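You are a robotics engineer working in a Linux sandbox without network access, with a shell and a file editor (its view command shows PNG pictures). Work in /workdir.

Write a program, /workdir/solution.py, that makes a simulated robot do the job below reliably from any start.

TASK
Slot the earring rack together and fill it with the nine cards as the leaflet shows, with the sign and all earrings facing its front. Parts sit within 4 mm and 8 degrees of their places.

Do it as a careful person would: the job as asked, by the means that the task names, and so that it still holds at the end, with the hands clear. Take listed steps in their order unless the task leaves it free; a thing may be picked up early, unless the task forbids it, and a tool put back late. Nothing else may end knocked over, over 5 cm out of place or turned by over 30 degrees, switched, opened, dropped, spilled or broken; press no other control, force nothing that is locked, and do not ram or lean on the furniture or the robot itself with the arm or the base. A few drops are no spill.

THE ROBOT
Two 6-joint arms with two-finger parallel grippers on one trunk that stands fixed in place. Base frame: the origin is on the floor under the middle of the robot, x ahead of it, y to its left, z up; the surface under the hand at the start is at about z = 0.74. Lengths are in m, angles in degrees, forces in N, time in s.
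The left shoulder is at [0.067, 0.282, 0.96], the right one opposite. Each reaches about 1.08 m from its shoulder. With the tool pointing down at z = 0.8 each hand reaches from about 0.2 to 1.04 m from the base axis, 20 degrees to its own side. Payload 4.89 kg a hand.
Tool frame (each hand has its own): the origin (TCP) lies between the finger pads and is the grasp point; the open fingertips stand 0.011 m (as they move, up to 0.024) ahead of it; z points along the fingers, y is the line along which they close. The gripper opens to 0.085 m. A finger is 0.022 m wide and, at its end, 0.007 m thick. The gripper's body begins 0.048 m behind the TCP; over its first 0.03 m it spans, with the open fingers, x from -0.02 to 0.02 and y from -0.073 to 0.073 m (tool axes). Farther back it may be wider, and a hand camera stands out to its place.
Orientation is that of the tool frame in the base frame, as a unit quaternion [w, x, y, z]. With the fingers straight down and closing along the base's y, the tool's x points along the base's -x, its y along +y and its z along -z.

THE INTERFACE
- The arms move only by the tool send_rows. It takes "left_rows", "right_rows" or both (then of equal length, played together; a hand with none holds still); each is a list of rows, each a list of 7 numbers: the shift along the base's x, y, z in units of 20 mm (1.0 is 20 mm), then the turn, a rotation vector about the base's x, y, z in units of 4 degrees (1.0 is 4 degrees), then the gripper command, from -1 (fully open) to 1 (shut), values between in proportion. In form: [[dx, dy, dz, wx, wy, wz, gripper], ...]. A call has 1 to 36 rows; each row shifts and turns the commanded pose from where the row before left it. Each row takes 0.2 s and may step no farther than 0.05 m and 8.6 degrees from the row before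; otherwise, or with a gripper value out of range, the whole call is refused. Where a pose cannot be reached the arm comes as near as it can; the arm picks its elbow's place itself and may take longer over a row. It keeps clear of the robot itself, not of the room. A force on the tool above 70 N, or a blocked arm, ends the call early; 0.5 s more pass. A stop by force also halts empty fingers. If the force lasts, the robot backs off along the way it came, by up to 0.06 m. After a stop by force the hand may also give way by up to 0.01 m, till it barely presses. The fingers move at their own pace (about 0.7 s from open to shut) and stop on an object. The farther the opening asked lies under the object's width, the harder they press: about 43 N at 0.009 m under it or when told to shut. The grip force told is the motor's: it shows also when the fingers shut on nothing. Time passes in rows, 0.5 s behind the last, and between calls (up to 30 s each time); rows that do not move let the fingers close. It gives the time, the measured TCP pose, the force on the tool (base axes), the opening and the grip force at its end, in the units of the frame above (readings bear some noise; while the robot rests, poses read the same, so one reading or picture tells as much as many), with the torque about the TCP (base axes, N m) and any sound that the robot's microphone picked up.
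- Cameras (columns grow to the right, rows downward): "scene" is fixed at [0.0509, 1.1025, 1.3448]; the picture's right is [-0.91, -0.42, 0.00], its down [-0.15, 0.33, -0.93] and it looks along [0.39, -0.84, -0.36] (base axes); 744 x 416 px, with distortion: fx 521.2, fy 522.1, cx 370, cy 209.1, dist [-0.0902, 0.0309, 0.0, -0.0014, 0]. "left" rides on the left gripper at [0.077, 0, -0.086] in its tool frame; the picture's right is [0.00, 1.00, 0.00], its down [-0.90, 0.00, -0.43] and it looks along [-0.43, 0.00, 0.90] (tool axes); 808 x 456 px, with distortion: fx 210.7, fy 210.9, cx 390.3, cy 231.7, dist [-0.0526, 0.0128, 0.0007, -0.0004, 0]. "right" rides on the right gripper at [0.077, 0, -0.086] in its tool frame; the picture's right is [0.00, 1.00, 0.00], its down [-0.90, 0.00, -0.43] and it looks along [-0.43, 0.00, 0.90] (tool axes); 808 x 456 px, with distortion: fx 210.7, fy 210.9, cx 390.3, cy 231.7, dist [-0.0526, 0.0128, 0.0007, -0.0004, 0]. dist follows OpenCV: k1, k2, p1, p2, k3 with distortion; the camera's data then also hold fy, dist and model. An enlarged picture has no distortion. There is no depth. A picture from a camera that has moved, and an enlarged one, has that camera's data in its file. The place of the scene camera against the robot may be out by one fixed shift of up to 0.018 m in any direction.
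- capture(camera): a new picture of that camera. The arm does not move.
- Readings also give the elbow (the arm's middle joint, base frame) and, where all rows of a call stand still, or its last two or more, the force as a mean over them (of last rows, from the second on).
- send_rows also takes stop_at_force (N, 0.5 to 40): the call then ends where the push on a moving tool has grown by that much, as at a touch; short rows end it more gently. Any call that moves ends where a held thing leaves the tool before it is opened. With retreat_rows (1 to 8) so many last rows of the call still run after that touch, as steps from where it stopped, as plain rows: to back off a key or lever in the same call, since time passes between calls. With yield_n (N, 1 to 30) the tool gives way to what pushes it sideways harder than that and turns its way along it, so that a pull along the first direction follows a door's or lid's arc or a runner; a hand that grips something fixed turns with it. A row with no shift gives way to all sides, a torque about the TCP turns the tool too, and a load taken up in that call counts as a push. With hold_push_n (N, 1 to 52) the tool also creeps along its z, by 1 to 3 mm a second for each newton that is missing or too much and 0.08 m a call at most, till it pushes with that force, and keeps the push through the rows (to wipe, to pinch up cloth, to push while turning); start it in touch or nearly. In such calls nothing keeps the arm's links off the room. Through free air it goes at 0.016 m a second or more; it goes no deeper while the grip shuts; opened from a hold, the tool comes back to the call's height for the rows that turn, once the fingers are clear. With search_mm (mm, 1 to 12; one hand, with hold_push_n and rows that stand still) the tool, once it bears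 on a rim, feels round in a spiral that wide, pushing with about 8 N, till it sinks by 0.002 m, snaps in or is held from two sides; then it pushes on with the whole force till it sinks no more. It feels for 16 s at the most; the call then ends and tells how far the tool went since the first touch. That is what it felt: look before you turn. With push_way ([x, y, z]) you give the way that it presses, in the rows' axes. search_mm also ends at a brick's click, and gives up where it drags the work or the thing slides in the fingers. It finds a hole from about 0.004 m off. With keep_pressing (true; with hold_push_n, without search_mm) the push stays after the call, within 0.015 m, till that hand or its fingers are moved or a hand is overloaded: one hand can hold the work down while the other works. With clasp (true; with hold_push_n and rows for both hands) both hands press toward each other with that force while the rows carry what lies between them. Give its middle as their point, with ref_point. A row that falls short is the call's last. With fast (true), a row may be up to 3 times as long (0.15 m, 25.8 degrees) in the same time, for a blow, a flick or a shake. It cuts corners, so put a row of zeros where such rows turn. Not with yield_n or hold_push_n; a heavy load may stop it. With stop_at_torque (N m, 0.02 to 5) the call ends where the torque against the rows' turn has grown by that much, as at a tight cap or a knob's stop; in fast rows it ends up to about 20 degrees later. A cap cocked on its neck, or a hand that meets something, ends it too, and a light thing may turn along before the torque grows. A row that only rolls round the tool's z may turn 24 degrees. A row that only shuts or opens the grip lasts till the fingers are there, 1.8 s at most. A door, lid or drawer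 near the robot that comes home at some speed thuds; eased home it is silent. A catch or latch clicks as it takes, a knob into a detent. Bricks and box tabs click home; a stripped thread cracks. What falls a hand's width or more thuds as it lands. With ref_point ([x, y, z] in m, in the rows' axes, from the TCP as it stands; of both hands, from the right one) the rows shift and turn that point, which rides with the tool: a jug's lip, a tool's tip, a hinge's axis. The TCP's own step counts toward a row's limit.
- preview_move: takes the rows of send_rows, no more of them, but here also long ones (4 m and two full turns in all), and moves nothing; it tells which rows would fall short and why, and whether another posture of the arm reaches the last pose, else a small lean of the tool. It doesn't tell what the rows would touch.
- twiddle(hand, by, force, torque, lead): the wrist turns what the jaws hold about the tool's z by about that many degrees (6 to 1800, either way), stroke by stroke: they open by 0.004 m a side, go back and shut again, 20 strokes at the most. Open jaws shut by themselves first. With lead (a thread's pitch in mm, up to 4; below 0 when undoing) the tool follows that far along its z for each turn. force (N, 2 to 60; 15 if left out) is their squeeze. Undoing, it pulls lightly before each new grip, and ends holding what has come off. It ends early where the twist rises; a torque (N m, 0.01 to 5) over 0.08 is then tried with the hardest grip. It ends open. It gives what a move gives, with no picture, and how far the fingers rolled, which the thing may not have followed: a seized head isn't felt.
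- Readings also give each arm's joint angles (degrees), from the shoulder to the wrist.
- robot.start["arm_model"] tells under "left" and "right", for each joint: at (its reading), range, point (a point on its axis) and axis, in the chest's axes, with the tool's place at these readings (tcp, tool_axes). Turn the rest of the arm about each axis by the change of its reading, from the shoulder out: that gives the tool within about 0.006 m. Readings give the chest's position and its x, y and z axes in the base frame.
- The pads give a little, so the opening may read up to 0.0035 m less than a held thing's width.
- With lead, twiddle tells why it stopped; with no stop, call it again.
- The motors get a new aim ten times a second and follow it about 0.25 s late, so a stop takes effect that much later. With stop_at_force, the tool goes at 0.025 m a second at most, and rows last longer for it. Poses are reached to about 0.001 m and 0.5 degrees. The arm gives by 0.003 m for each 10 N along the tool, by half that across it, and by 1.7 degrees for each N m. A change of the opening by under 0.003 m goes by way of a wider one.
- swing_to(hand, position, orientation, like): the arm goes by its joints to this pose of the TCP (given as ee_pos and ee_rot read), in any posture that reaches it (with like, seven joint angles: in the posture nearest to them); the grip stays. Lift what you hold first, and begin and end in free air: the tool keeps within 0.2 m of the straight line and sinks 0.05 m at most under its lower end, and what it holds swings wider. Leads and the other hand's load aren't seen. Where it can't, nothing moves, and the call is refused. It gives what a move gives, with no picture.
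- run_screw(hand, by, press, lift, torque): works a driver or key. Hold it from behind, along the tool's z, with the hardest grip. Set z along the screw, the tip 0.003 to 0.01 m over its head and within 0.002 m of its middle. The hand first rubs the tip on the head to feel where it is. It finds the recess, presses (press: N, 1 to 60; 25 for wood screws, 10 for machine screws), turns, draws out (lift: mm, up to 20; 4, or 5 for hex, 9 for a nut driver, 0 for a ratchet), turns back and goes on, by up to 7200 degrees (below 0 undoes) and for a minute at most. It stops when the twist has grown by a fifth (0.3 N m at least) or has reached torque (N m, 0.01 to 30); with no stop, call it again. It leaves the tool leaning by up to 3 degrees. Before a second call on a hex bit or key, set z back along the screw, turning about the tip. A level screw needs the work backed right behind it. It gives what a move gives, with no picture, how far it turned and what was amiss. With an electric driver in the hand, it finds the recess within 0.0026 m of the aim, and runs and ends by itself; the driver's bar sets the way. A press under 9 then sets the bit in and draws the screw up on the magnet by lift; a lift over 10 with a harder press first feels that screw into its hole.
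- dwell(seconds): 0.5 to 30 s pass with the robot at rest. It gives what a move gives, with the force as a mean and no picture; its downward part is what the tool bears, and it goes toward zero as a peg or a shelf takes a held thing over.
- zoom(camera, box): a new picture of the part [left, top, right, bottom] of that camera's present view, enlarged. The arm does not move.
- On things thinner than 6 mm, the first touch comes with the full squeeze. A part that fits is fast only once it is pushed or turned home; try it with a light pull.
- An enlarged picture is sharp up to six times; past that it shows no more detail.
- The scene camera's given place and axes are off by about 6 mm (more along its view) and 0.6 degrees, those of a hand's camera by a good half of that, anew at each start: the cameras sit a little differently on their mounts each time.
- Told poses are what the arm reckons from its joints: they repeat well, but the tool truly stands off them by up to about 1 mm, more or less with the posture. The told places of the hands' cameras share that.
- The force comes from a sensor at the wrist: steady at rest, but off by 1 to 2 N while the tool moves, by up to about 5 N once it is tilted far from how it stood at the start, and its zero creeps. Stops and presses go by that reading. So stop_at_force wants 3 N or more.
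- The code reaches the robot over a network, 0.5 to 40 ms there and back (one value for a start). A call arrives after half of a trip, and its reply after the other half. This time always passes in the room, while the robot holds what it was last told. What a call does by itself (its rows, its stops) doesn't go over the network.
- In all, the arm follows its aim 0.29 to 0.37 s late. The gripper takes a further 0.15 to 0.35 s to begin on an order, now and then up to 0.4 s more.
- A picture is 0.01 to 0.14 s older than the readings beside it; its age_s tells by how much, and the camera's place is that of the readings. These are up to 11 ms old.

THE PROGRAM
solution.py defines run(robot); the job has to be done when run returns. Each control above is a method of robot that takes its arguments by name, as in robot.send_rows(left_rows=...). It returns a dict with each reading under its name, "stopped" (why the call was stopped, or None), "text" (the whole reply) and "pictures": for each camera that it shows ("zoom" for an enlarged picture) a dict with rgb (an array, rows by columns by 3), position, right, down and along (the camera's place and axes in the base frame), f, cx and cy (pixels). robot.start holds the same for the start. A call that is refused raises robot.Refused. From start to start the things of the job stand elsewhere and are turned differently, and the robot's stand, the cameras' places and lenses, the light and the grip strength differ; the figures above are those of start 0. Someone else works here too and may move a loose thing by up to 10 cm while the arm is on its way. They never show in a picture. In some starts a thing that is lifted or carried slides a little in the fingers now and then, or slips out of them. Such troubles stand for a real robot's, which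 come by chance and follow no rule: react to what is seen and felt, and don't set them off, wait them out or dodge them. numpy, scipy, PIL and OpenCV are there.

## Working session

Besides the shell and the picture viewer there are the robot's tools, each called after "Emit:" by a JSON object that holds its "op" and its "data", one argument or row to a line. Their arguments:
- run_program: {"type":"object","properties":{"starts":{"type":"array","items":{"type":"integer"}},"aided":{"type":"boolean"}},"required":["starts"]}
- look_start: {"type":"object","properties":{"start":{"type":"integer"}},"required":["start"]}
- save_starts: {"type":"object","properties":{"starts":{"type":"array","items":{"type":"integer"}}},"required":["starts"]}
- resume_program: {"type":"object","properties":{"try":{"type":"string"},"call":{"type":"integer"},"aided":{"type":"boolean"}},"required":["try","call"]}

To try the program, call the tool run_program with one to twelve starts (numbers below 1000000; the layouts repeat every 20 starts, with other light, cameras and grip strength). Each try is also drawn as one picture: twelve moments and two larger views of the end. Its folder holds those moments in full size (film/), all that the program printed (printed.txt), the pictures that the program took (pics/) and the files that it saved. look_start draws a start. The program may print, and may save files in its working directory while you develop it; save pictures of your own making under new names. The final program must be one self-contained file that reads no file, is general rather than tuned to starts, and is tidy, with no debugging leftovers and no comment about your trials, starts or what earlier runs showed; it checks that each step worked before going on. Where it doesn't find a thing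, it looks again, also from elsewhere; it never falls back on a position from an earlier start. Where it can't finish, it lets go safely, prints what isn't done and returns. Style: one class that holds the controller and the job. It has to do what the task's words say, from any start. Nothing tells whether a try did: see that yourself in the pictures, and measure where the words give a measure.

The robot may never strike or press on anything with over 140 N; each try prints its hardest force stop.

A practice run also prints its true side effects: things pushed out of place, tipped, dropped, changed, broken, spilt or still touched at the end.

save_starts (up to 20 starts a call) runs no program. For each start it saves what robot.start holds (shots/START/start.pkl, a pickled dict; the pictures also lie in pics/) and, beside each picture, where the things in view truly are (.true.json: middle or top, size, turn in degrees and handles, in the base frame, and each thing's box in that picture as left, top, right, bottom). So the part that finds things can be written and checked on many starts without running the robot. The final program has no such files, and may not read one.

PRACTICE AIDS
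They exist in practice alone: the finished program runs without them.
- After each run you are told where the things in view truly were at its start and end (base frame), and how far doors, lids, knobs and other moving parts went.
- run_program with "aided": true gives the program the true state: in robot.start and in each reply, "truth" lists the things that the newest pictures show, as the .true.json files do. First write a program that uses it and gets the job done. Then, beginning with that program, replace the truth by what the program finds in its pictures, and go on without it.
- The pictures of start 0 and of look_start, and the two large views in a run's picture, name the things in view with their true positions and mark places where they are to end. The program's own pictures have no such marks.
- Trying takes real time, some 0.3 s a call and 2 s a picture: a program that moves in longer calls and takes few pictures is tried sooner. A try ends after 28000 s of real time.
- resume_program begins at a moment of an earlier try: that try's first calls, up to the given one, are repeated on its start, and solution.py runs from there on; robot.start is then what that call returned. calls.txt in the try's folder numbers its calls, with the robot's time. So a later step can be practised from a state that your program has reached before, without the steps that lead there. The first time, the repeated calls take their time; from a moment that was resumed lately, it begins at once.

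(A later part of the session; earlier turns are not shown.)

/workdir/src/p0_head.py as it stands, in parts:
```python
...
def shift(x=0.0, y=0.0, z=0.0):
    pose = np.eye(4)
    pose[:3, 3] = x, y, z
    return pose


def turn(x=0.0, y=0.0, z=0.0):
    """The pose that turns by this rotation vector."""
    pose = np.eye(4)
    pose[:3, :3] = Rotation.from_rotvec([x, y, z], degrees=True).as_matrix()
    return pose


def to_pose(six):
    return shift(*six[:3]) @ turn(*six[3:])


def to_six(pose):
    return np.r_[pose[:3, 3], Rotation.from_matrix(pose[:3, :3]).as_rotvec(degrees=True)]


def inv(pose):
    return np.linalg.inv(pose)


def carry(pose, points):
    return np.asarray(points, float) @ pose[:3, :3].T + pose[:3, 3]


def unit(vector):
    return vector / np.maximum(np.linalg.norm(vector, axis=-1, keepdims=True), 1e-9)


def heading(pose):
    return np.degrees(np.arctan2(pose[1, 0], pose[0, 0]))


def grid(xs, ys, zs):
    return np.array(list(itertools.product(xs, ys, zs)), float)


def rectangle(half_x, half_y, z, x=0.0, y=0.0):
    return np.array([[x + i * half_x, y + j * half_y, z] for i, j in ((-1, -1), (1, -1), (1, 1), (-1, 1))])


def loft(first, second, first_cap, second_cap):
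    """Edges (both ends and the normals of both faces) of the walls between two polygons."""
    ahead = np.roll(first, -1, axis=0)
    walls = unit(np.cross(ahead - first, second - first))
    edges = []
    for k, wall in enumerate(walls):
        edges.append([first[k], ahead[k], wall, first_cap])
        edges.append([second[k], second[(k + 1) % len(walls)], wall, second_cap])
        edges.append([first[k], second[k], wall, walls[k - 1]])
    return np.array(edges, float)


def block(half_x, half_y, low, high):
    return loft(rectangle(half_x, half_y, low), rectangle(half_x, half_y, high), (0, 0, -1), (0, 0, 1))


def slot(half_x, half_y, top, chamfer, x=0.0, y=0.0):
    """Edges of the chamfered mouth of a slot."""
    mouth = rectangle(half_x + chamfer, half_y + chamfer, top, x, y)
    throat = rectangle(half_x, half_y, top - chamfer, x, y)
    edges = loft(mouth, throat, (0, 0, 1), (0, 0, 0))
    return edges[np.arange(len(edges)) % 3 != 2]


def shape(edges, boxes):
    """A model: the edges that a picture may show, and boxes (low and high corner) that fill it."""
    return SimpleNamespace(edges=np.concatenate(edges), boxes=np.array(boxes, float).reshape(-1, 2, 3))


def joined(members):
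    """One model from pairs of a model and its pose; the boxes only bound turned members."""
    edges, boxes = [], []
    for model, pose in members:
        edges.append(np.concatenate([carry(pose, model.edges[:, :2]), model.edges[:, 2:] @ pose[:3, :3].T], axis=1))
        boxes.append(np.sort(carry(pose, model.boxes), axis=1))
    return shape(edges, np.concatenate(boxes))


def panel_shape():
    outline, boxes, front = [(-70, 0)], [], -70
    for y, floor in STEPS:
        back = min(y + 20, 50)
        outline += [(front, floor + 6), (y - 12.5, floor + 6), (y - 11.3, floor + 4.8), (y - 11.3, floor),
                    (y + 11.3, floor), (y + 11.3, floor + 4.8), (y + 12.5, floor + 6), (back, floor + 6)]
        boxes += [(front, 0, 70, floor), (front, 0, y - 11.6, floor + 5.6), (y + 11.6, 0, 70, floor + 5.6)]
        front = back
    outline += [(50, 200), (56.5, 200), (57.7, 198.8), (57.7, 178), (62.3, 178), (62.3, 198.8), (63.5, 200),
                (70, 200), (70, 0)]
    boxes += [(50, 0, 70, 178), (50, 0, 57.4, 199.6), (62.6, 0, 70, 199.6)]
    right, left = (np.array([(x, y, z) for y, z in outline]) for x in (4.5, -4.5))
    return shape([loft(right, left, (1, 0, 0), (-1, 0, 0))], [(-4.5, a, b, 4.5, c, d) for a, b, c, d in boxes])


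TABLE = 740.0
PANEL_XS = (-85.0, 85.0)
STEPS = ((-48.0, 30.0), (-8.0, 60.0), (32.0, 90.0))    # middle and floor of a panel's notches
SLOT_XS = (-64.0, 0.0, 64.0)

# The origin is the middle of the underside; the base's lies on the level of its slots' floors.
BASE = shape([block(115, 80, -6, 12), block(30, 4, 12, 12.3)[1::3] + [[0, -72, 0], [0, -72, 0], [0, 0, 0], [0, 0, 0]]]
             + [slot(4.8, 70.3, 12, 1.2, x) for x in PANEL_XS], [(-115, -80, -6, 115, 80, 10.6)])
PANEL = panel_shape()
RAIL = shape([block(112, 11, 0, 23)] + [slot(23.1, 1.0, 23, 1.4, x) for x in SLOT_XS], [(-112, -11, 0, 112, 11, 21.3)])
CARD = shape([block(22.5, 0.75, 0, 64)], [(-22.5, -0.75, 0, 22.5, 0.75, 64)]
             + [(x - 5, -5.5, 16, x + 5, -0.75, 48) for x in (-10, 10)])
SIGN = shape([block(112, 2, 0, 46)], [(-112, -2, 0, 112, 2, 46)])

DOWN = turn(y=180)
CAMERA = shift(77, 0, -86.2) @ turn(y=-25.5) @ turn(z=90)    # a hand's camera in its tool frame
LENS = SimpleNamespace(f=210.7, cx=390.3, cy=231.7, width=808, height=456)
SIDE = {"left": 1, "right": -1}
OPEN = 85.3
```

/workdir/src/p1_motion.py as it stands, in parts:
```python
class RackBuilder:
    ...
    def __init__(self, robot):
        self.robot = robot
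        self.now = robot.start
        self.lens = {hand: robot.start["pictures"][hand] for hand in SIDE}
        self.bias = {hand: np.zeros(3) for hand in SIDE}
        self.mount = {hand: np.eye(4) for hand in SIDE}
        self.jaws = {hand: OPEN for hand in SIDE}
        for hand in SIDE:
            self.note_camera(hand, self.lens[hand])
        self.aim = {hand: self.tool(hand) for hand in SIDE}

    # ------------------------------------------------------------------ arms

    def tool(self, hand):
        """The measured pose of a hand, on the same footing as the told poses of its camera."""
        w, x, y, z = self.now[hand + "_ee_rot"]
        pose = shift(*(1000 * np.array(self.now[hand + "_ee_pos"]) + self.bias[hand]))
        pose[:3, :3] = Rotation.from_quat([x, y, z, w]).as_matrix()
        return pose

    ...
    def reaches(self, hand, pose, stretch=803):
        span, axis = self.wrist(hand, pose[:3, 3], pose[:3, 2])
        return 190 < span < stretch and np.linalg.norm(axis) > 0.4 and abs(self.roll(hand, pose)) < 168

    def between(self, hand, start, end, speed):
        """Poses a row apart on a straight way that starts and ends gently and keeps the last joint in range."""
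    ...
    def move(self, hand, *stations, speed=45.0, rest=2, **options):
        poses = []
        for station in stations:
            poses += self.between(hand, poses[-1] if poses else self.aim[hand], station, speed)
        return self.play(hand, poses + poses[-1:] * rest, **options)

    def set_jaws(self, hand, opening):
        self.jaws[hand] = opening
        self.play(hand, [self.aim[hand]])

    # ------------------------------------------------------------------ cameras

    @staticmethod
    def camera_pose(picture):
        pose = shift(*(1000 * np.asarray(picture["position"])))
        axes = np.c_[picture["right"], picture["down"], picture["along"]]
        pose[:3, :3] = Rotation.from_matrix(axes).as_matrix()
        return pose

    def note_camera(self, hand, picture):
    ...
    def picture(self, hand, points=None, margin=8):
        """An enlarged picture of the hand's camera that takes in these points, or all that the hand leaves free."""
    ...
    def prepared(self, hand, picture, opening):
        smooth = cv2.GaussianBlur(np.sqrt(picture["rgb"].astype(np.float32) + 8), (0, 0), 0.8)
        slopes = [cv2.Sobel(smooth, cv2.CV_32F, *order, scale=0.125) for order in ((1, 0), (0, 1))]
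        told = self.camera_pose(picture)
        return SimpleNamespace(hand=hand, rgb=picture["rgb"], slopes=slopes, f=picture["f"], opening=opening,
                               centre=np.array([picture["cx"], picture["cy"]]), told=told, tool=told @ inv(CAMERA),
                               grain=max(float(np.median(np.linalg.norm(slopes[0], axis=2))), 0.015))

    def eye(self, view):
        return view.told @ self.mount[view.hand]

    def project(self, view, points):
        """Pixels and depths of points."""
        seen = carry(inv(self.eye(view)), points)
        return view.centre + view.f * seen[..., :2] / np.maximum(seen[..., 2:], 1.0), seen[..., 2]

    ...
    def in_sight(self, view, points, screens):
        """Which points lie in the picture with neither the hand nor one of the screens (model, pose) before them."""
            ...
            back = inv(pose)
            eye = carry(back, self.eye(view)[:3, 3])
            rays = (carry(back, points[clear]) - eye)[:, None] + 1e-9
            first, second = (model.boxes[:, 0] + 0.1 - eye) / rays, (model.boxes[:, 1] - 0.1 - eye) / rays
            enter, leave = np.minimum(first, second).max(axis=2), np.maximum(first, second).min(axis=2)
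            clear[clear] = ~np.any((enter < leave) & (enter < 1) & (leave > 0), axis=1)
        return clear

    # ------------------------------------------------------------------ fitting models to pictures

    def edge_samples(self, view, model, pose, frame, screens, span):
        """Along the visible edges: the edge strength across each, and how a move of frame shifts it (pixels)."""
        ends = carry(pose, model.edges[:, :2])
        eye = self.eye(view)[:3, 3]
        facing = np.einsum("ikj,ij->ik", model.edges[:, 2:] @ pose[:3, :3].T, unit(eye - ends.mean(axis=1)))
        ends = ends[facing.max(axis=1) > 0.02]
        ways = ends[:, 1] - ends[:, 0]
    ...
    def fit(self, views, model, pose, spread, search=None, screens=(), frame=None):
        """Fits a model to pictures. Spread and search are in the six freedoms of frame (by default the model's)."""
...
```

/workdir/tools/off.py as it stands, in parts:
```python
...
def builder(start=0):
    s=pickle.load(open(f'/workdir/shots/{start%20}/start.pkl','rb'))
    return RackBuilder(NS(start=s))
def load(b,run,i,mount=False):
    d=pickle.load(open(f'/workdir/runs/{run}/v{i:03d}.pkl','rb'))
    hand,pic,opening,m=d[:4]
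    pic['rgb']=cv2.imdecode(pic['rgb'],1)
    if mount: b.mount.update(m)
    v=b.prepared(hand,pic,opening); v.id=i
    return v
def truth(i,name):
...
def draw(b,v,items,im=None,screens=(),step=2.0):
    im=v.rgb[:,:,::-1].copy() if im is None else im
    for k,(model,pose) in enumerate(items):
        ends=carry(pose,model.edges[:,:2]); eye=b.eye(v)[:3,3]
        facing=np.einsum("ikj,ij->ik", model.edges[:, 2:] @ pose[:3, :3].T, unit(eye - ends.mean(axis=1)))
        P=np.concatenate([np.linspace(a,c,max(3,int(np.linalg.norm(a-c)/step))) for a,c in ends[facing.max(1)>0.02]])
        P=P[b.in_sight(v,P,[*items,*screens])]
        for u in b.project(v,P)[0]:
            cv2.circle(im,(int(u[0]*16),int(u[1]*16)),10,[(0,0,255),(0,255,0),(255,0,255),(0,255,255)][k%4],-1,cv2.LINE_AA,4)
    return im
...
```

```bash
cd /workdir; python - <<'E'
import re
s=open('src/p0_head.py').read()
s=s.replace('''RAIL = shape([block(112, 11, 0, 23)] + [slot(23.1, 1.0, 23, 1.4, x) for x in SLOT_XS], [(-112, -11, 0, 112, 11, 21.3)])
CARD = shape([block(22.5, 0.75, 0, 64)], [(-22.5, -0.75, 0, 22.5, 0.75, 64)]
             + [(x - 5, -5.5, 16, x + 5, -0.75, 48) for x in (-10, 10)])
SIGN = shape([block(112, 2, 0, 46)], [(-112, -2, 0, 112, 2, 46)])
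''','''RAIL = shape([block(112, 11, 0, 23)] + [slot(23.05, 0.9, 23, 1.5, x) for x in SLOT_XS], [(-112, -11, 0, 112, 11, 21.3)])
CARD = shape([block(22.5, 0.7, 0, 64)], [(-22.5, -0.7, 0, 22.5, 0.7, 64)]
             + [(x - 5, -5.5, 16, x + 5, -0.7, 48) for x in (-10, 10)])
SIGN = solid(112, 2, 0, 46)
PANEL_STAND = solid(52, 80, -6, 10)
SIGN_STAND = solid(125, 25, -6, 10)
TRAY = solid(106, 58, -6, 10)
LEAFLET = solid(215, 1, 0, 308)
LEAN = turn(x=-30)
''')
s=s.replace('''def joined(members):''','''def solid(half_x, half_y, low, high):
    return shape([block(half_x, half_y, low, high)], [(-half_x, -half_y, low, half_x, half_y, high)])


def joined(members):''')
s=s.replace('''def loft(''','''def rim(half_x, half_y, z):
    """Points some 20 mm apart round a rectangle."""
    xs, ys = (np.linspace(-half, half, int(half / 10) + 2) for half in (half_x, half_y))
    return np.r_[grid(xs, (-half_y, half_y), [z]), grid((-half_x, half_x), ys[1:-1], [z]).reshape(-1, 3)]


def loft(''')
s=s.replace("return np.array(list(itertools.product(xs, ys, zs)), float)","return np.array(list(itertools.product(xs, ys, zs)), float).reshape(-1, 3)").replace("ys[1:-1], [z]).reshape(-1, 3)]","ys[1:-1], [z])]")
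s=s.replace('''DOWN = turn(y=180)''','''# Colours as ranges of warmth, greenness and brightness (logarithms, against the table's).
TINTS = {"table": ((-0.3, 0.08), (-0.06, 0.06), (-9, 9)), "grey": ((0.08, 0.33), (-0.08, 0.05), (-0.9, 9)),
         "paper": ((0.15, 0.6), (-0.04, 0.15), (-0.6, 9)), "wood": ((0.38, 0.82), (0.03, 0.2), (-1.2, 9)),
         "brown": ((0.82, 1.4), (-0.1, 0.1), (-9, 9)), "green": ((-0.3, 0.5), (0.1, 0.6), (-9, -0.4))}

# How each thing is found: its model, its resting pose, the turn after which it looks alike, and points
# that do (weight above 0) or do not show a colour.
LOOKS = {
    "base": (BASE, shift(z=TABLE + 6), 180, [("brown", 1, rim(106, 71, 12)), ("brown", -1, rim(124, 89, 12))]),
    "rail": (RAIL, shift(z=TABLE), 180, [("wood", 1, rim(106, 6, 23)), ("wood", -1, rim(122, 22, 23))]),
    "panels": (joined([(PANEL_STAND, shift()), (PANEL, shift(x=-27)), (PANEL, shift(x=27))]), shift(z=TABLE + 6), 360,
               [("wood", 0.6, grid((-27, 27), range(-60, 61, 20), [25])), ("wood", 0.6, grid((-27, 27), [60], (90, 140, 185))),
                ("wood", -1, rim(55, 88, 25)), ("grey", 0.4, rim(45, 76, 10))]),
    "sign": (joined([(SIGN_STAND, shift()), (SIGN, shift())]), shift(z=TABLE + 6), 180,
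             [("green", 0.7, grid(range(-90, 91, 15), [0], [28])), ("grey", 0.5, rim(119, 19, 10)),
              ("wood", 0.5, grid(range(-105, 106, 15), [0], [46])), ("table", -0.3, rim(119, 19, 10)),
              ("table", 0.3, rim(134, 34, 10)), ("grey", -0.5, rim(134, 34, 10))]),
    "tray": (joined([(TRAY, shift())] + [(CARD, shift(x, y)) for x, y, _ in TRAY_SLOTS]), shift(z=TABLE + 6), 180,
             [("grey", 0.7, np.r_[rim(100, 52, 10), grid((-36, 36), (-40, -20, 0, 20, 40), [10])]),
              ("table", -0.5, rim(100, 52, 10)), ("table", 0.5, rim(115, 67, 10)), ("grey", -0.5, rim(115, 67, 10))]),
    "leaflet": (LEAFLET, shift(z=TABLE + 1) @ LEAN, 360,
                [("paper", 1, grid(range(-208, 209, 26), [0], (6, 100))), ("paper", 0.3, grid((-208, 208), [0], (200, 300))),
                 ("paper", -1, np.r_[grid(range(-200, 201, 40), [0], [-10]), grid((-225, 225), [0], (6, 100, 200))])]),
}

DOWN = turn(y=180)''')
s=s.replace("SLOT_XS = (-64.0, 0.0, 64.0)\n","SLOT_XS = (-64.0, 0.0, 64.0)\nTRAY_SLOTS = grid((-72, 0, 72), (-40, 0, 40), [0])\n")
s=s.replace("LENS = SimpleNamespace(f=210.7, cx=390.3, cy=231.7, width=808, height=456)\n","")
open('src/p0_head.py','w').write(s)
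E
cat > src/p2_find.py <<'E'
    # ------------------------------------------------------------------ finding things by their colours

    @staticmethod
    def colours(view):
        """Warmth, greenness and brightness of every pixel."""
        red, green, blue = np.log(cv2.GaussianBlur(view.rgb.astype(np.float32), (0, 0), 0.7) + 6).transpose(2, 0, 1)
        return np.dstack([red - blue, green - (red + blue) / 2, green])

    def colours_at(self, views, points, screens=()):
        """The colours, against the table's, that these points show in these pictures."""
        found = []
        for view in views:
            columns, rows = np.rint(self.project(view, points[self.in_sight(view, points, screens)])[0]).astype(int).T
            found.append(self.colours(view)[rows, columns] - self.table_colour[view.hand])
        return np.concatenate(found)

    def note_table(self, views):
        """Takes the table's colour from the cooler half of what one hand's pictures show of it."""
        hand = views[0].hand
        self.table_colour[hand] = np.zeros(3, np.float32)
        found = self.colours_at(views, grid(range(400, 900, 10), range(-400, 300, 10), [TABLE]))
        self.table_colour[hand] = np.median(found[found[:, 0] < np.percentile(found[:, 0], 70)], axis=0)

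    def tint_images(self, view, tints):
        """How well each pixel fits each colour, and last where the hand leaves the view free."""
        height, width = view.rgb.shape[:2]
        pixels = np.dstack(np.meshgrid(np.linspace(0, width, width // 6), np.linspace(0, height, height // 6)))
        rays = np.dstack([(pixels - view.centre) / view.f, np.ones(pixels.shape[:2])])
        free = self.in_sight(view, carry(self.eye(view), 300 * rays.reshape(-1, 3)), ())
        free = cv2.resize(free.reshape(rays.shape[:2]).astype(np.float32), (width, height))
        colours = self.colours(view) - self.table_colour[view.hand]
        images = []
        for tint in tints:
            low, high = np.array(TINTS[tint], np.float32).T
            inside = np.minimum(colours - low, high - colours) / np.float32([0.1, 0.04, 0.3])
            images.append(np.clip(inside.min(axis=2) + 0.5, 0, 1) * free)
        return [*images, free]

    def candidates(self, views, look, centre, radius, count):
        """The likeliest poses of a thing within a square on the table, by its colours."""
        _, rest, period, probes = look
        cell = 4.0
        probes = [(tint, weight, carry(rest, points)) for tint, weight, points in probes]
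        border = int(max(np.linalg.norm(points[:, :2], axis=1).max() for _, _, points in probes) / cell) + 2
        size = 2 * int(radius / cell) + 1
        corner = np.array(centre[:2]) - cell * (size // 2)
        tints = sorted({tint for tint, _, _ in probes})
        images = [self.tint_images(view, tints) for view in views]
        maps = {}
        for z in {round(z) for _, _, points in probes for z in points[:, 2]}:
            plane = np.array([[cell, 0, corner[0] - cell * border], [0, cell, corner[1] - cell * border], [0, 0, z], [0, 0, 1]])
            total = 0
            for view, layers in zip(views, images):
                warp = np.array([[view.f, 0, view.centre[0]], [0, view.f, view.centre[1]], [0, 0, 1]]) @ (inv(self.eye(view)) @ plane)[:3]
                cells = np.arange(size + 2 * border)
                ahead = warp[2, 0] * cells + warp[2, 1] * cells[:, None] + warp[2, 2] > 30
                total += ahead * np.float32([cv2.warpPerspective(layer, warp, ahead.shape, flags=cv2.INTER_LINEAR | cv2.WARP_INVERSE_MAP)
                                             for layer in layers])
            maps[z] = dict(zip(tints, total[:-1] / (total[-1] + 0.1)))
        best, best_yaw = np.full((size, size), -9, np.float32), np.zeros((size, size))
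        for yaw in np.arange(0, period, 3):
            score = np.zeros((size, size), np.float32)
            for tint, weight, points in probes:
                for x, y, z in carry(turn(z=yaw), points):
                    column, row = border + round(x / cell), border + round(y / cell)
                    score += weight / len(points) * maps[round(z)][tint][row:row + size, column:column + size]
            best_yaw[score > best] = yaw
            best = np.maximum(best, score)
        found = []
        for _ in range(count):
            row, column = np.unravel_index(best.argmax(), best.shape)
            found.append((float(best[row, column]), shift(*(corner + cell * np.array([column, row]))) @ turn(z=best_yaw[row, column]) @ rest))
            best[max(row - 8, 0):row + 9, max(column - 8, 0):column + 9] = -9
        return found

E
cd tools; cat > t_find.py <<'E'
from off import *
def tr(st,k):
    if k=='base': return truth(st,'base')
    if k=='rail': return truth(st,'rail')
    if k=='sign': return truth(st,'sign')
    if k=='leaflet': return [np.eye(4)]
    P=truth(st,'panel' if k=='panels' else 'card'); C=P[0].copy(); C[:3,3]=np.mean([p[:3,3] for p in P],0); return [C]
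for st in (0,3,7,10,14,18):
    b=builder(st); run=f'006_start{st}'; b.table_colour={}
    n=len(glob.glob(f'/workdir/runs/{run}/v*.pkl'))
    V=[load(b,run,i) for i in range(1,n+1)]
    S=[]
    for h in SIDE:
        W=[v for v in V if v.hand==h][:3]; b.note_table(W); S+=W
    for k,look in LOOKS.items():
        t=time.time(); C=b.candidates(S,look,(700,-30),500,5 if k=='rail' else 3); s=f'{st} {k} {time.time()-t:.1f}s'
        for sc,p in C:
            T=min(tr(st,k),key=lambda q:np.linalg.norm(q[:2,3]-p[:2,3])); d=np.linalg.norm(T[:2,3]-p[:2,3])
            s+=f' | {sc:.2f} d{d:.0f} a{(heading(p)-heading(T)+90)%180-90:.0f}' if k!='leaflet' else f' | {sc:.2f} {p[:2,3]} {heading(p):.0f}'
        print(s)
E
python t_find.py
```

```text
0 base 0.5s | 0.84 d1 a0 | 0.51 d37 a0 | 0.44 d40 a0
0 rail 0.4s | 0.96 d4 a0 | 0.91 d1 a1 | 0.87 d4 a2 | 0.76 d42 a1 | 0.75 d39 a1
0 panels 0.9s | 1.18 d5 a-2 | 0.78 d32 a-14 | 0.68 d113 a16
0 sign 1.3s | 1.50 d4 a0 | 1.19 d36 a0 | 1.16 d40 a0
0 tray 0.8s | 0.91 d7 a-3 | 0.56 d34 a0 | 0.54 d55 a-3
0 leaflet 0.7s | 0.90 [ 864. -350.] -90 | 0.69 [ 860. -386.] -90 | 0.69 [ 864. -314.] -93
3 base 0.5s | 0.74 d2 a0 | 0.45 d39 a-3 | 0.43 d34 a0
3 rail 0.4s | 0.94 d2 a-1 | 0.91 d2 a2 | 0.77 d38 a-1 | 0.74 d34 a-1 | 0.73 d43 a-1
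3 panels 0.9s | 1.21 d2 a-3 | 0.73 d35 a3 | 0.71 d52 a87
3 sign 1.2s | 1.22 d3 a1 | 1.01 d42 a-2 | 0.96 d40 a1
3 tray 0.7s | 0.86 d2 a0 | 0.54 d37 a0 | 0.53 d39 a3
3 leaflet 0.5s | 1.04 [ 772. -294.] -90 | 0.83 [ 772. -330.] -90 | 0.77 [ 772. -378.] -90
7 base 0.4s | 0.85 d3 a-1 | 0.50 d42 a-1 | 0.42 d39 a-1
7 rail 0.4s | 0.93 d3 a1 | 0.89 d5 a2 | 0.88 d5 a0 | 0.76 d33 a1 | 0.74 d40 a-2
7 panels 0.8s | 1.16 d3 a2 | 0.74 d115 a-19 | 0.67 d42 a-7
7 sign 1.1s | 1.46 d1 a1 | 1.14 d41 a1 | 1.11 d39 a1
7 tray 0.7s | 0.95 d5 a0 | 0.56 d42 a-3 | 0.55 d57 a0
7 leaflet 0.6s | 0.86 [ 916. -318.] -90 | 0.79 [ 912. -234.] -90 | 0.76 [ 912. -270.] -90
10 base 0.5s | 0.83 d4 a-2 | 0.47 d38 a-2 | 0.44 d35 a1
10 rail 0.4s | 0.91 d6 a2 | 0.91 d4 a0 | 0.89 d1 a0 | 0.74 d32 a0 | 0.74 d40 a0
10 panels 0.9s | 1.13 d4 a-1 | 0.83 d48 a-88 | 0.65 d51 a5
10 sign 1.2s | 1.16 d1 a-1 | 0.91 d44 a-1 | 0.87 d46 a-1
10 tray 0.6s | 0.87 d5 a-1 | 0.59 d44 a2 | 0.57 d36 a-4
10 leaflet 0.5s | 0.96 [ 780. -214.] -90 | 0.80 [ 780. -170.] -90 | 0.75 [ 780. -130.] -90
14 base 0.4s | 0.84 d4 a0 | 0.45 d40 a0 | 0.43 d37 a0
14 rail 0.4s | 0.92 d3 a1 | 0.87 d5 a2 | 0.86 d4 a-2 | 0.74 d38 a-2 | 0.74 d35 a1
14 panels 0.9s | 1.16 d5 a-0 | 0.74 d628 a-63 | 0.71 d120 a12
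14 sign 1.1s | 1.41 d2 a-2 | 1.12 d34 a1 | 1.09 d46 a1
14 tray 0.7s | 0.87 d6 a1 | 0.58 d41 a1 | 0.54 d39 a1
14 leaflet 0.6s | 0.93 [ 928. -294.] -90 | 0.83 [ 928. -246.] -90 | 0.71 [ 928. -210.] -90
18 base 0.5s | 0.84 d4 a-2 | 0.46 d42 a1 | 0.43 d45 a1
18 rail 0.4s | 0.92 d0 a1 | 0.86 d3 a1 | 0.85 d4 a1 | 0.74 d36 a1 | 0.73 d40 a1
18 panels 0.9s | 1.01 d5 a4 | 0.70 d115 a34 | 0.67 d64 a16
18 sign 1.1s | 1.32 d1 a0 | 1.03 d45 a0 | 1.00 d43 a0
18 tray 0.7s | 0.87 d4 a1 | 0.56 d49 a4 | 0.55 d41 a1
18 leaflet 0.5s | 1.03 [ 780. -242.] -90 | 0.82 [ 776. -166.] -90 | 0.76 [ 780. -330.] -90
```

```bash
cd /workdir; python - <<'E'
s=open('src/p0_head.py').read()
a=s.index('def shape(edges, boxes):'); b=s.index('def panel_shape():')
s=s[:a]+'''def shape(edges, boxes):
    """A model: the edges that a picture may show, and boxes (low and high corner) that fill it."""
    low, high = np.array(boxes, float).reshape(-1, 2, 3).transpose(1, 0, 2)
    return SimpleNamespace(edges=np.concatenate([np.zeros((0, 4, 3)), *edges]), centres=(low + high) / 2,
                           halves=np.abs(high - low) / 2, axes=np.tile(np.eye(3), (len(low), 1, 1)))


def solid(half_x, half_y, low, high):
    return shape([block(half_x, half_y, low, high)], [(-half_x, -half_y, low, half_x, half_y, high)])


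def joined(members):
    """One model from pairs of a model and its pose."""
    columns = [(np.concatenate([carry(pose, model.edges[:, :2]), model.edges[:, 2:] @ pose[:3, :3].T], axis=1),
                carry(pose, model.centres), model.halves, model.axes @ pose[:3, :3].T)
               for model, pose in [(shape([], []), shift()), *members]]
    edges, centres, halves, axes = (np.concatenate(column) for column in zip(*columns))
    return SimpleNamespace(edges=edges, centres=centres, halves=halves, axes=axes)


def gap(first, second):
    """A lower bound, up to 30 mm, of the distance between two models."""
    offsets = first.centres[:, None] - second.centres
    outside = np.abs(np.einsum("jkl,ijl->ijk", second.axes, offsets)) - second.halves
    i, j = np.nonzero(outside.max(axis=2) - np.linalg.norm(first.halves, axis=1)[:, None] < 30)
    a, b = first.axes[i], second.axes[j]
    ways = unit(np.concatenate([a, b, np.cross(a[:, :, None], b[:, None]).reshape(-1, 9, 3)], axis=1))
    extents = sum(np.einsum("pwk,pk->pw", np.abs(ways @ axes.transpose(0, 2, 1)), halves)
                  for axes, halves in ((a, first.halves[i]), (b, second.halves[j])))
    return (np.abs(np.einsum("pwk,pk->pw", ways, offsets[i, j])) - extents).max(axis=1).min(initial=30)


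def corners(model):
    signs = grid((-1, 1), (-1, 1), (-1, 1))
    return (model.centres[:, None] + (signs * model.halves[:, None]) @ model.axes).reshape(-1, 3)


def fingertip(opening):
    """How far the fingertips stand ahead of the tool's origin."""
    return 11 + 13 * np.sqrt(max(1 - (opening / OPEN) ** 2, 0))


def hand_shape(opening, with_camera=True):
    half, tip = opening / 2, fingertip(opening)
    boxes = [(-39, -50, -190, 39, 50, -95), (-21, -45, -95, 21, 45, -46), (-58, -58, -300, 58, 58, -190)]
    boxes += [(30, -16, -135, 100, 16, -84)] * with_camera
    for side in (-1, 1):
        for x, inner, outer, back, front in ((11.5, -0.3, 9, tip - 15, tip), (12, -0.3, 13, tip - 42, tip - 15),
                                             (20, -3, 33, -48, tip - 37), (20, -12, 64, -95, tip - 57)):
            boxes.append((-x, side * (half + inner), back, x, side * min(half + outer, 76), front))
    return shape([], boxes)


def pointing(x, y, z, yaw=0.0, tilt=0.0):
    """A tool that points down, its camera on the side of -x; tilted away from that side, then turned about z."""
    return shift(x, y, z) @ turn(z=yaw) @ turn(y=180 - tilt)


def grasps(spots, yaws, tilts):
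    """Tool poses with their costs, from spots (cost, and where the fingertips go), turns and tilts (cost, angle)."""
    return [(cost + more, pointing(*spot, yaw, tilt) @ shift(z=-24))
            for cost, *spot in spots for yaw in yaws for more, tilt in tilts]


'''+s[b:]
s=s.replace('''DOWN = turn(y=180)
''','').replace('OPEN = 85.3\n','')
s=s.replace('TABLE = 740.0\n','TABLE = 740.0\nOPEN = 85.3\n')
s=s.replace('''LEAN = turn(x=-30)
''','''LEAN = turn(x=-30)
TABLE_TOP = shape([], [(200, -900, TABLE - 40, 1400, 900, TABLE)])
CARD_DEPTH = 10.0

# For each kind of part: its model, the jaws' opening round it, on the way to it and when letting go, how far it is
# lifted out, how deep it goes in, and the ways to hold it.
SLIGHT_TILTS = [(abs(tilt) / 5, tilt) for tilt in (0, 10, -10, 20, -20)]
KINDS = {
    "panel": SimpleNamespace(model=PANEL, width=9, approach=30, release=20, lift=45, depth=12, grasps=(
        grasps([(0, 0, -6, 33), (3, 0, 34, 63), (4, 0, -46, 18)], [90],
               [(abs(tilt - 15) / 8, tilt) for tilt in range(5, 60, 10)])
        + grasps([(8, 0, 60, 166)], (90, -90), [(abs(tilt) / 8, tilt) for tilt in range(-30, 31, 15)]))),
    "rail": SimpleNamespace(model=RAIL, width=22, approach=42, release=31, lift=45, depth=11, grasps=(
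        grasps([(0, 0, 0, 7), (3, 25, 0, 7), (3, -25, 0, 7)], (0, 180), SLIGHT_TILTS))),
    "card": SimpleNamespace(model=CARD, width=1.4, approach=17, release=11, lift=38, depth=CARD_DEPTH, grasps=(
        grasps([(0, 0, 0, 50), (1, 8, 0, 50), (1, -8, 0, 50)], (0, 180), SLIGHT_TILTS))),
    "sign": SimpleNamespace(model=SIGN, width=4, approach=24, release=14, lift=48, depth=22, grasps=(
        grasps([(0, -10, 0, 23)], [0], SLIGHT_TILTS) + grasps([(0, 10, 0, 23)], [180], SLIGHT_TILTS))),
}

# The leaflet's steps: the parts and their places in the base's frame.
LEAFLET_STEPS = [
    ("panel", [shift(x) for x in PANEL_XS]),
    *(("rail", [shift(0, y, floor - 5), shift(0, y, floor - 5) @ turn(z=180)]) for y, floor in STEPS),
    *((colour + " card", [shift(x, y, floor + 18 - CARD_DEPTH) for x in SLOT_XS])
      for colour, (y, floor) in zip(("black", "white", "brown"), STEPS)),
    ("sign", [shift(0, 60, 178)]),
]
''')
s=s.replace('''SIDE = {"left": 1, "right": -1}
''','''SIDE = {"left": 1, "right": -1}


class Setback(Exception):
    """A step did not work out."""
''')
open('src/p0_head.py','w').write(s)

s=open('src/p1_motion.py').read()
a=s.index('    @staticmethod\n    def gripper_shape'); b=s.index('    # ------------------------------------------------------------------ fitting models')
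s=s[:a]+'''    def in_sight(self, view, points, screens=()):
        """Which points lie in the picture with neither the hand nor one of the screens (model, pose) before them."""
        pixels, depths = self.project(view, points)
        clear = (depths > 20) & np.all((pixels > 4) & (pixels < np.array(view.rgb.shape[1::-1]) - 5), axis=1)
        eye, boxes = self.eye(view)[:3, 3], joined([(view.hand_shape, view.tool), *screens])
        eyes = np.einsum("bkl,bl->bk", boxes.axes, eye - boxes.centres)
        rays = ((points[clear] - eye) @ boxes.axes.reshape(-1, 3).T).reshape(-1, len(eyes), 3) + 1e-9
        first, second = (0.1 - boxes.halves - eyes) / rays, (boxes.halves - 0.1 - eyes) / rays
        enter, leave = np.minimum(first, second).max(axis=2), np.maximum(first, second).min(axis=2)
        clear[clear] = ~np.any((enter < leave) & (enter < 1) & (leave > 0), axis=1)
        return clear

'''+s[b:]
s=s.replace('''        return SimpleNamespace(hand=hand, rgb=picture["rgb"], slopes=slopes, f=picture["f"], opening=opening,
                               centre=np.array([picture["cx"], picture["cy"]]), told=told, tool=told @ inv(CAMERA),
                               grain=max(float(np.median(np.linalg.norm(slopes[0], axis=2))), 0.015))
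''','''        outline = hand_shape(opening, with_camera=False)
        outline.halves += [0.7, 0, 1.5]
        return SimpleNamespace(hand=hand, rgb=picture["rgb"], slopes=slopes, f=picture["f"], hand_shape=outline,
                               centre=np.array([picture["cx"], picture["cy"]]), told=told, tool=told @ inv(CAMERA),
                               grain=max(float(np.median(np.linalg.norm(slopes[0], axis=2))), 0.015))
''')
s=s.replace('''        self.jaws = {hand: OPEN for hand in SIDE}
''','''        self.jaws = {hand: OPEN for hand in SIDE}
        self.load = {hand: None for hand in SIDE}
        self.table_colour = {}
        self.things = []
        self.base = None
''')
s=s.replace('''    # ------------------------------------------------------------------ cameras
''','''    def settle(self, hand, goal, tolerance=0.35):
        """Moves to goal and takes out what the joints' friction leaves of the way."""
        for _ in range(4):
            error = to_six(inv(self.tool(hand)) @ goal)
            if np.linalg.norm(error * [1, 1, 0.5, 1.5, 1.5, 1.5]) < tolerance:
                return
            if not self.move(hand, self.aim[hand] @ to_pose(error), speed=8):
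                raise Setback("the hand was stopped: " + self.now["stopped"])

    # ------------------------------------------------------------------ free ways

    def obstacles(self, *ignored):
        """All that stands on the table, as pairs of a model and its pose."""
        return [(thing.model, thing.pose) for thing in self.things
                if all(thing is not other for other in (*ignored, *self.load.values()))]

    def room(self, hand, poses, outline, scenery):
        """The least clearance of a hand's outline over these poses; none where the arm cannot follow."""
        if not all(self.reaches(hand, pose, 809) for pose in poses):
            return -1
        return gap(joined([(outline, pose) for pose in poses]), scenery)

    def ascent(self, hand, pose, height):
        """Two stations up to a height: straight up while the arm is long enough, then drawn in towards the shoulder."""
        upright = pose
        while upright[2, 3] < height and self.reaches(hand, shift(z=6) @ upright):
            upright = shift(z=6) @ upright
        top = shift(z=max(height - upright[2, 3], 0)) @ upright
        inward = unit(np.array([60, 420 * SIDE[hand]]) - top[:2, 3])
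        for _ in range(40):
            if not self.reaches(hand, top):
                top = shift(*(6 * inward)) @ top
        return [upright, top]

    def route(self, hand, start, goal, outline, scenery):
        """The stations of the lowest free way up, across and down again; None if there is none."""
        lowest = min(start[2, 3], goal[2, 3]) + 20
        for height in np.arange(lowest, 1200, 35):
            stations = [start, *self.ascent(hand, start, height), *self.ascent(hand, goal, height)[::-1], goal]
            legs = list(zip(stations, stations[1:], (0.5, 4, 18, 4, 0.5)))
            if all(self.room(hand, self.between(hand, a, b, 22), outline, scenery) > margin
                   for a, b, margin in (legs[k] for k in (2, 1, 3, 0, 4)) if not np.allclose(a, b)):
                return [b for a, b, _ in legs if not np.allclose(a, b)]
        return None

    def outline(self, hand):
        """The hand with what it holds."""
        part = self.load[hand]
        if part is None:
            return hand_shape(self.jaws[hand])
        return joined([(hand_shape(KINDS[part.kind].width), shift()), (part.model, part.held)])

    def scenery(self, *ignored):
        return joined([(TABLE_TOP, shift()), *self.obstacles(*ignored)])

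    def travel(self, hand, goal):
        stations = self.route(hand, self.aim[hand], goal, self.outline(hand), self.scenery())
        if stations is None:
            raise Setback("there is no free way")
        if not self.move(hand, *stations):
            raise Setback("the hand was stopped: " + self.now["stopped"])

    def park(self, hand):
        goal = pointing(380, 400 * SIDE[hand], 1080)
        if not np.allclose(self.aim[hand], goal):
            self.travel(hand, goal)

    def make_way(self, hand):
        self.park(next(other for other in SIDE if other != hand))

    # ------------------------------------------------------------------ cameras
''')
open('src/p1_motion.py','w').write(s)

s=open('src/p2_find.py').read()
s=s.replace('''        found = []
        for _ in range(count):
            row, column = np.unravel_index(best.argmax(), best.shape)
            found.append((float(best[row, column]), shift(*(corner + cell * np.array([column, row]))) @ turn(z=best_yaw[row, column]) @ rest))
            best[max(row - 8, 0):row + 9, max(column - 8, 0):column + 9] = -9
        return found
''','''        places = corner + cell * np.dstack(np.meshgrid(np.arange(size), np.arange(size)))
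        extent = np.abs(carry(rest, corners(model))[:, :2]).max(axis=0)
        found = []
        while len(found) < count and best.max() > 0.4:
            peak = np.unravel_index(best.argmax(), best.shape)
            pose = shift(*places[peak]) @ turn(z=best_yaw[peak])
            found.append(pose @ rest)
            offsets = np.abs((places - places[peak]) @ pose[:2, :2])
            alike = np.abs((best_yaw - best_yaw[peak] + 90) % 180 - 90) < 20
            best[np.all(offsets < extent + 8, axis=2) | alike & np.all(offsets < 2 * extent, axis=2)] = -9
        return found
''').replace("_, rest, period, probes = look","model, rest, period, probes = look").replace("300 * rays.reshape(-1, 3)), ())","300 * rays.reshape(-1, 3)))")
s+='''    def search(self, views, look, centre, radius, count=1):
        """Poses of up to count things: found by their colours, and borne out by their edges."""
        fits = []
        for pose in self.candidates(views, look, centre, radius, count + 1):
            level = shift(*pose[:3, 3]) @ turn(z=heading(pose))
            fits.append(self.fit(views, look[0], pose, (6, 6, 0.3, 0.05, 0.05, 3), (9, 9, 0, 0, 0, 5), frame=level))
        return sorted((fit for fit in fits if fit.match > 0.3), key=lambda fit: -fit.match)[:count]

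'''
open('src/p2_find.py','w').write(s)
E
cd tools; sed -i 's/b.in_sight(v,P,\[\*items,\*screens\])/b.in_sight(v,P,[*items,*screens])/' off.py
cat > t_find.py <<'E'
from off import *
def tr(st,k):
    if k=='base': return truth(st,'base')
    if k=='rail': return truth(st,'rail')
    if k=='sign': return truth(st,'sign')
    if k=='leaflet': return [np.eye(4)]
    P=truth(st,'panel' if k=='panels' else 'card'); C=P[0].copy(); C[:3,3]=np.mean([p[:3,3] for p in P],0); return [C]
for st in (0,7,18):
    b=builder(st); run=f'006_start{st}'
    n=len(glob.glob(f'/workdir/runs/{run}/v*.pkl'))
    V=[load(b,run,i) for i in range(1,n+1)]
    S=[]
    for h in SIDE:
        W=[v for v in V if v.hand==h][:3]; b.note_table(W); S+=W
    for k,look in LOOKS.items():
        t=time.time(); C=b.search(S,look,(700,-30),500,4 if k=='rail' else 2); s=f'{st} {k} {time.time()-t:.1f}s'
        for f in C:
            p=f.pose; sc=f.match
            T=min(tr(st,k),key=lambda q:np.linalg.norm(q[:2,3]-p[:2,3])); d=np.linalg.norm(T[:2,3]-p[:2,3])
            s+=f' | {sc:.2f} d{d:.0f} a{(heading(p)-heading(T)+90)%180-90:.0f}' if k!='leaflet' else f' | {sc:.2f} {p[:2,3]} {heading(p):.0f}'
        print(s)
E
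python t_find.py
```

```text
0 base 0.9s | 0.70 d2 a0
0 rail 1.2s | 0.94 d2 a-0 | 0.86 d1 a0 | 0.82 d1 a0 | 0.42 d543 a-59
0 panels 1.8s | 0.78 d3 a-0
0 sign 1.6s | 0.81 d2 a0 | 0.40 d584 a81
0 tray 1.9s | 0.77 d4 a-1
0 leaflet 1.1s | 0.71 [ 866.7  -352.19] -91
7 base 0.8s | 0.66 d3 a-0
7 rail 1.0s | 0.78 d4 a0 | 0.77 d4 a-0 | 0.77 d5 a-0
7 panels 1.5s | 0.81 d4 a0
7 sign 1.5s | 0.75 d3 a-0 | 0.36 d386 a-9
7 tray 1.9s | 0.72 d5 a-1 | 0.30 d388 a-26
7 leaflet 1.0s | 0.61 [ 914.97 -324.75] -88 | 0.43 [330.81 243.77] 90
18 base 0.9s | 0.68 d2 a-0
18 rail 1.0s | 0.88 d2 a-1 | 0.77 d3 a0 | 0.64 d0 a0
18 panels 2.0s | 0.75 d2 a1 | 0.33 d720 a58
18 sign 1.8s | 0.77 d3 a-0 | 0.41 d120 a2
18 tray 2.1s | 0.71 d3 a-1 | 0.40 d660 a-20
18 leaflet 1.0s | 0.65 [ 781.38 -249.56] -88 | 0.38 [990.8  -37.12] 179
```

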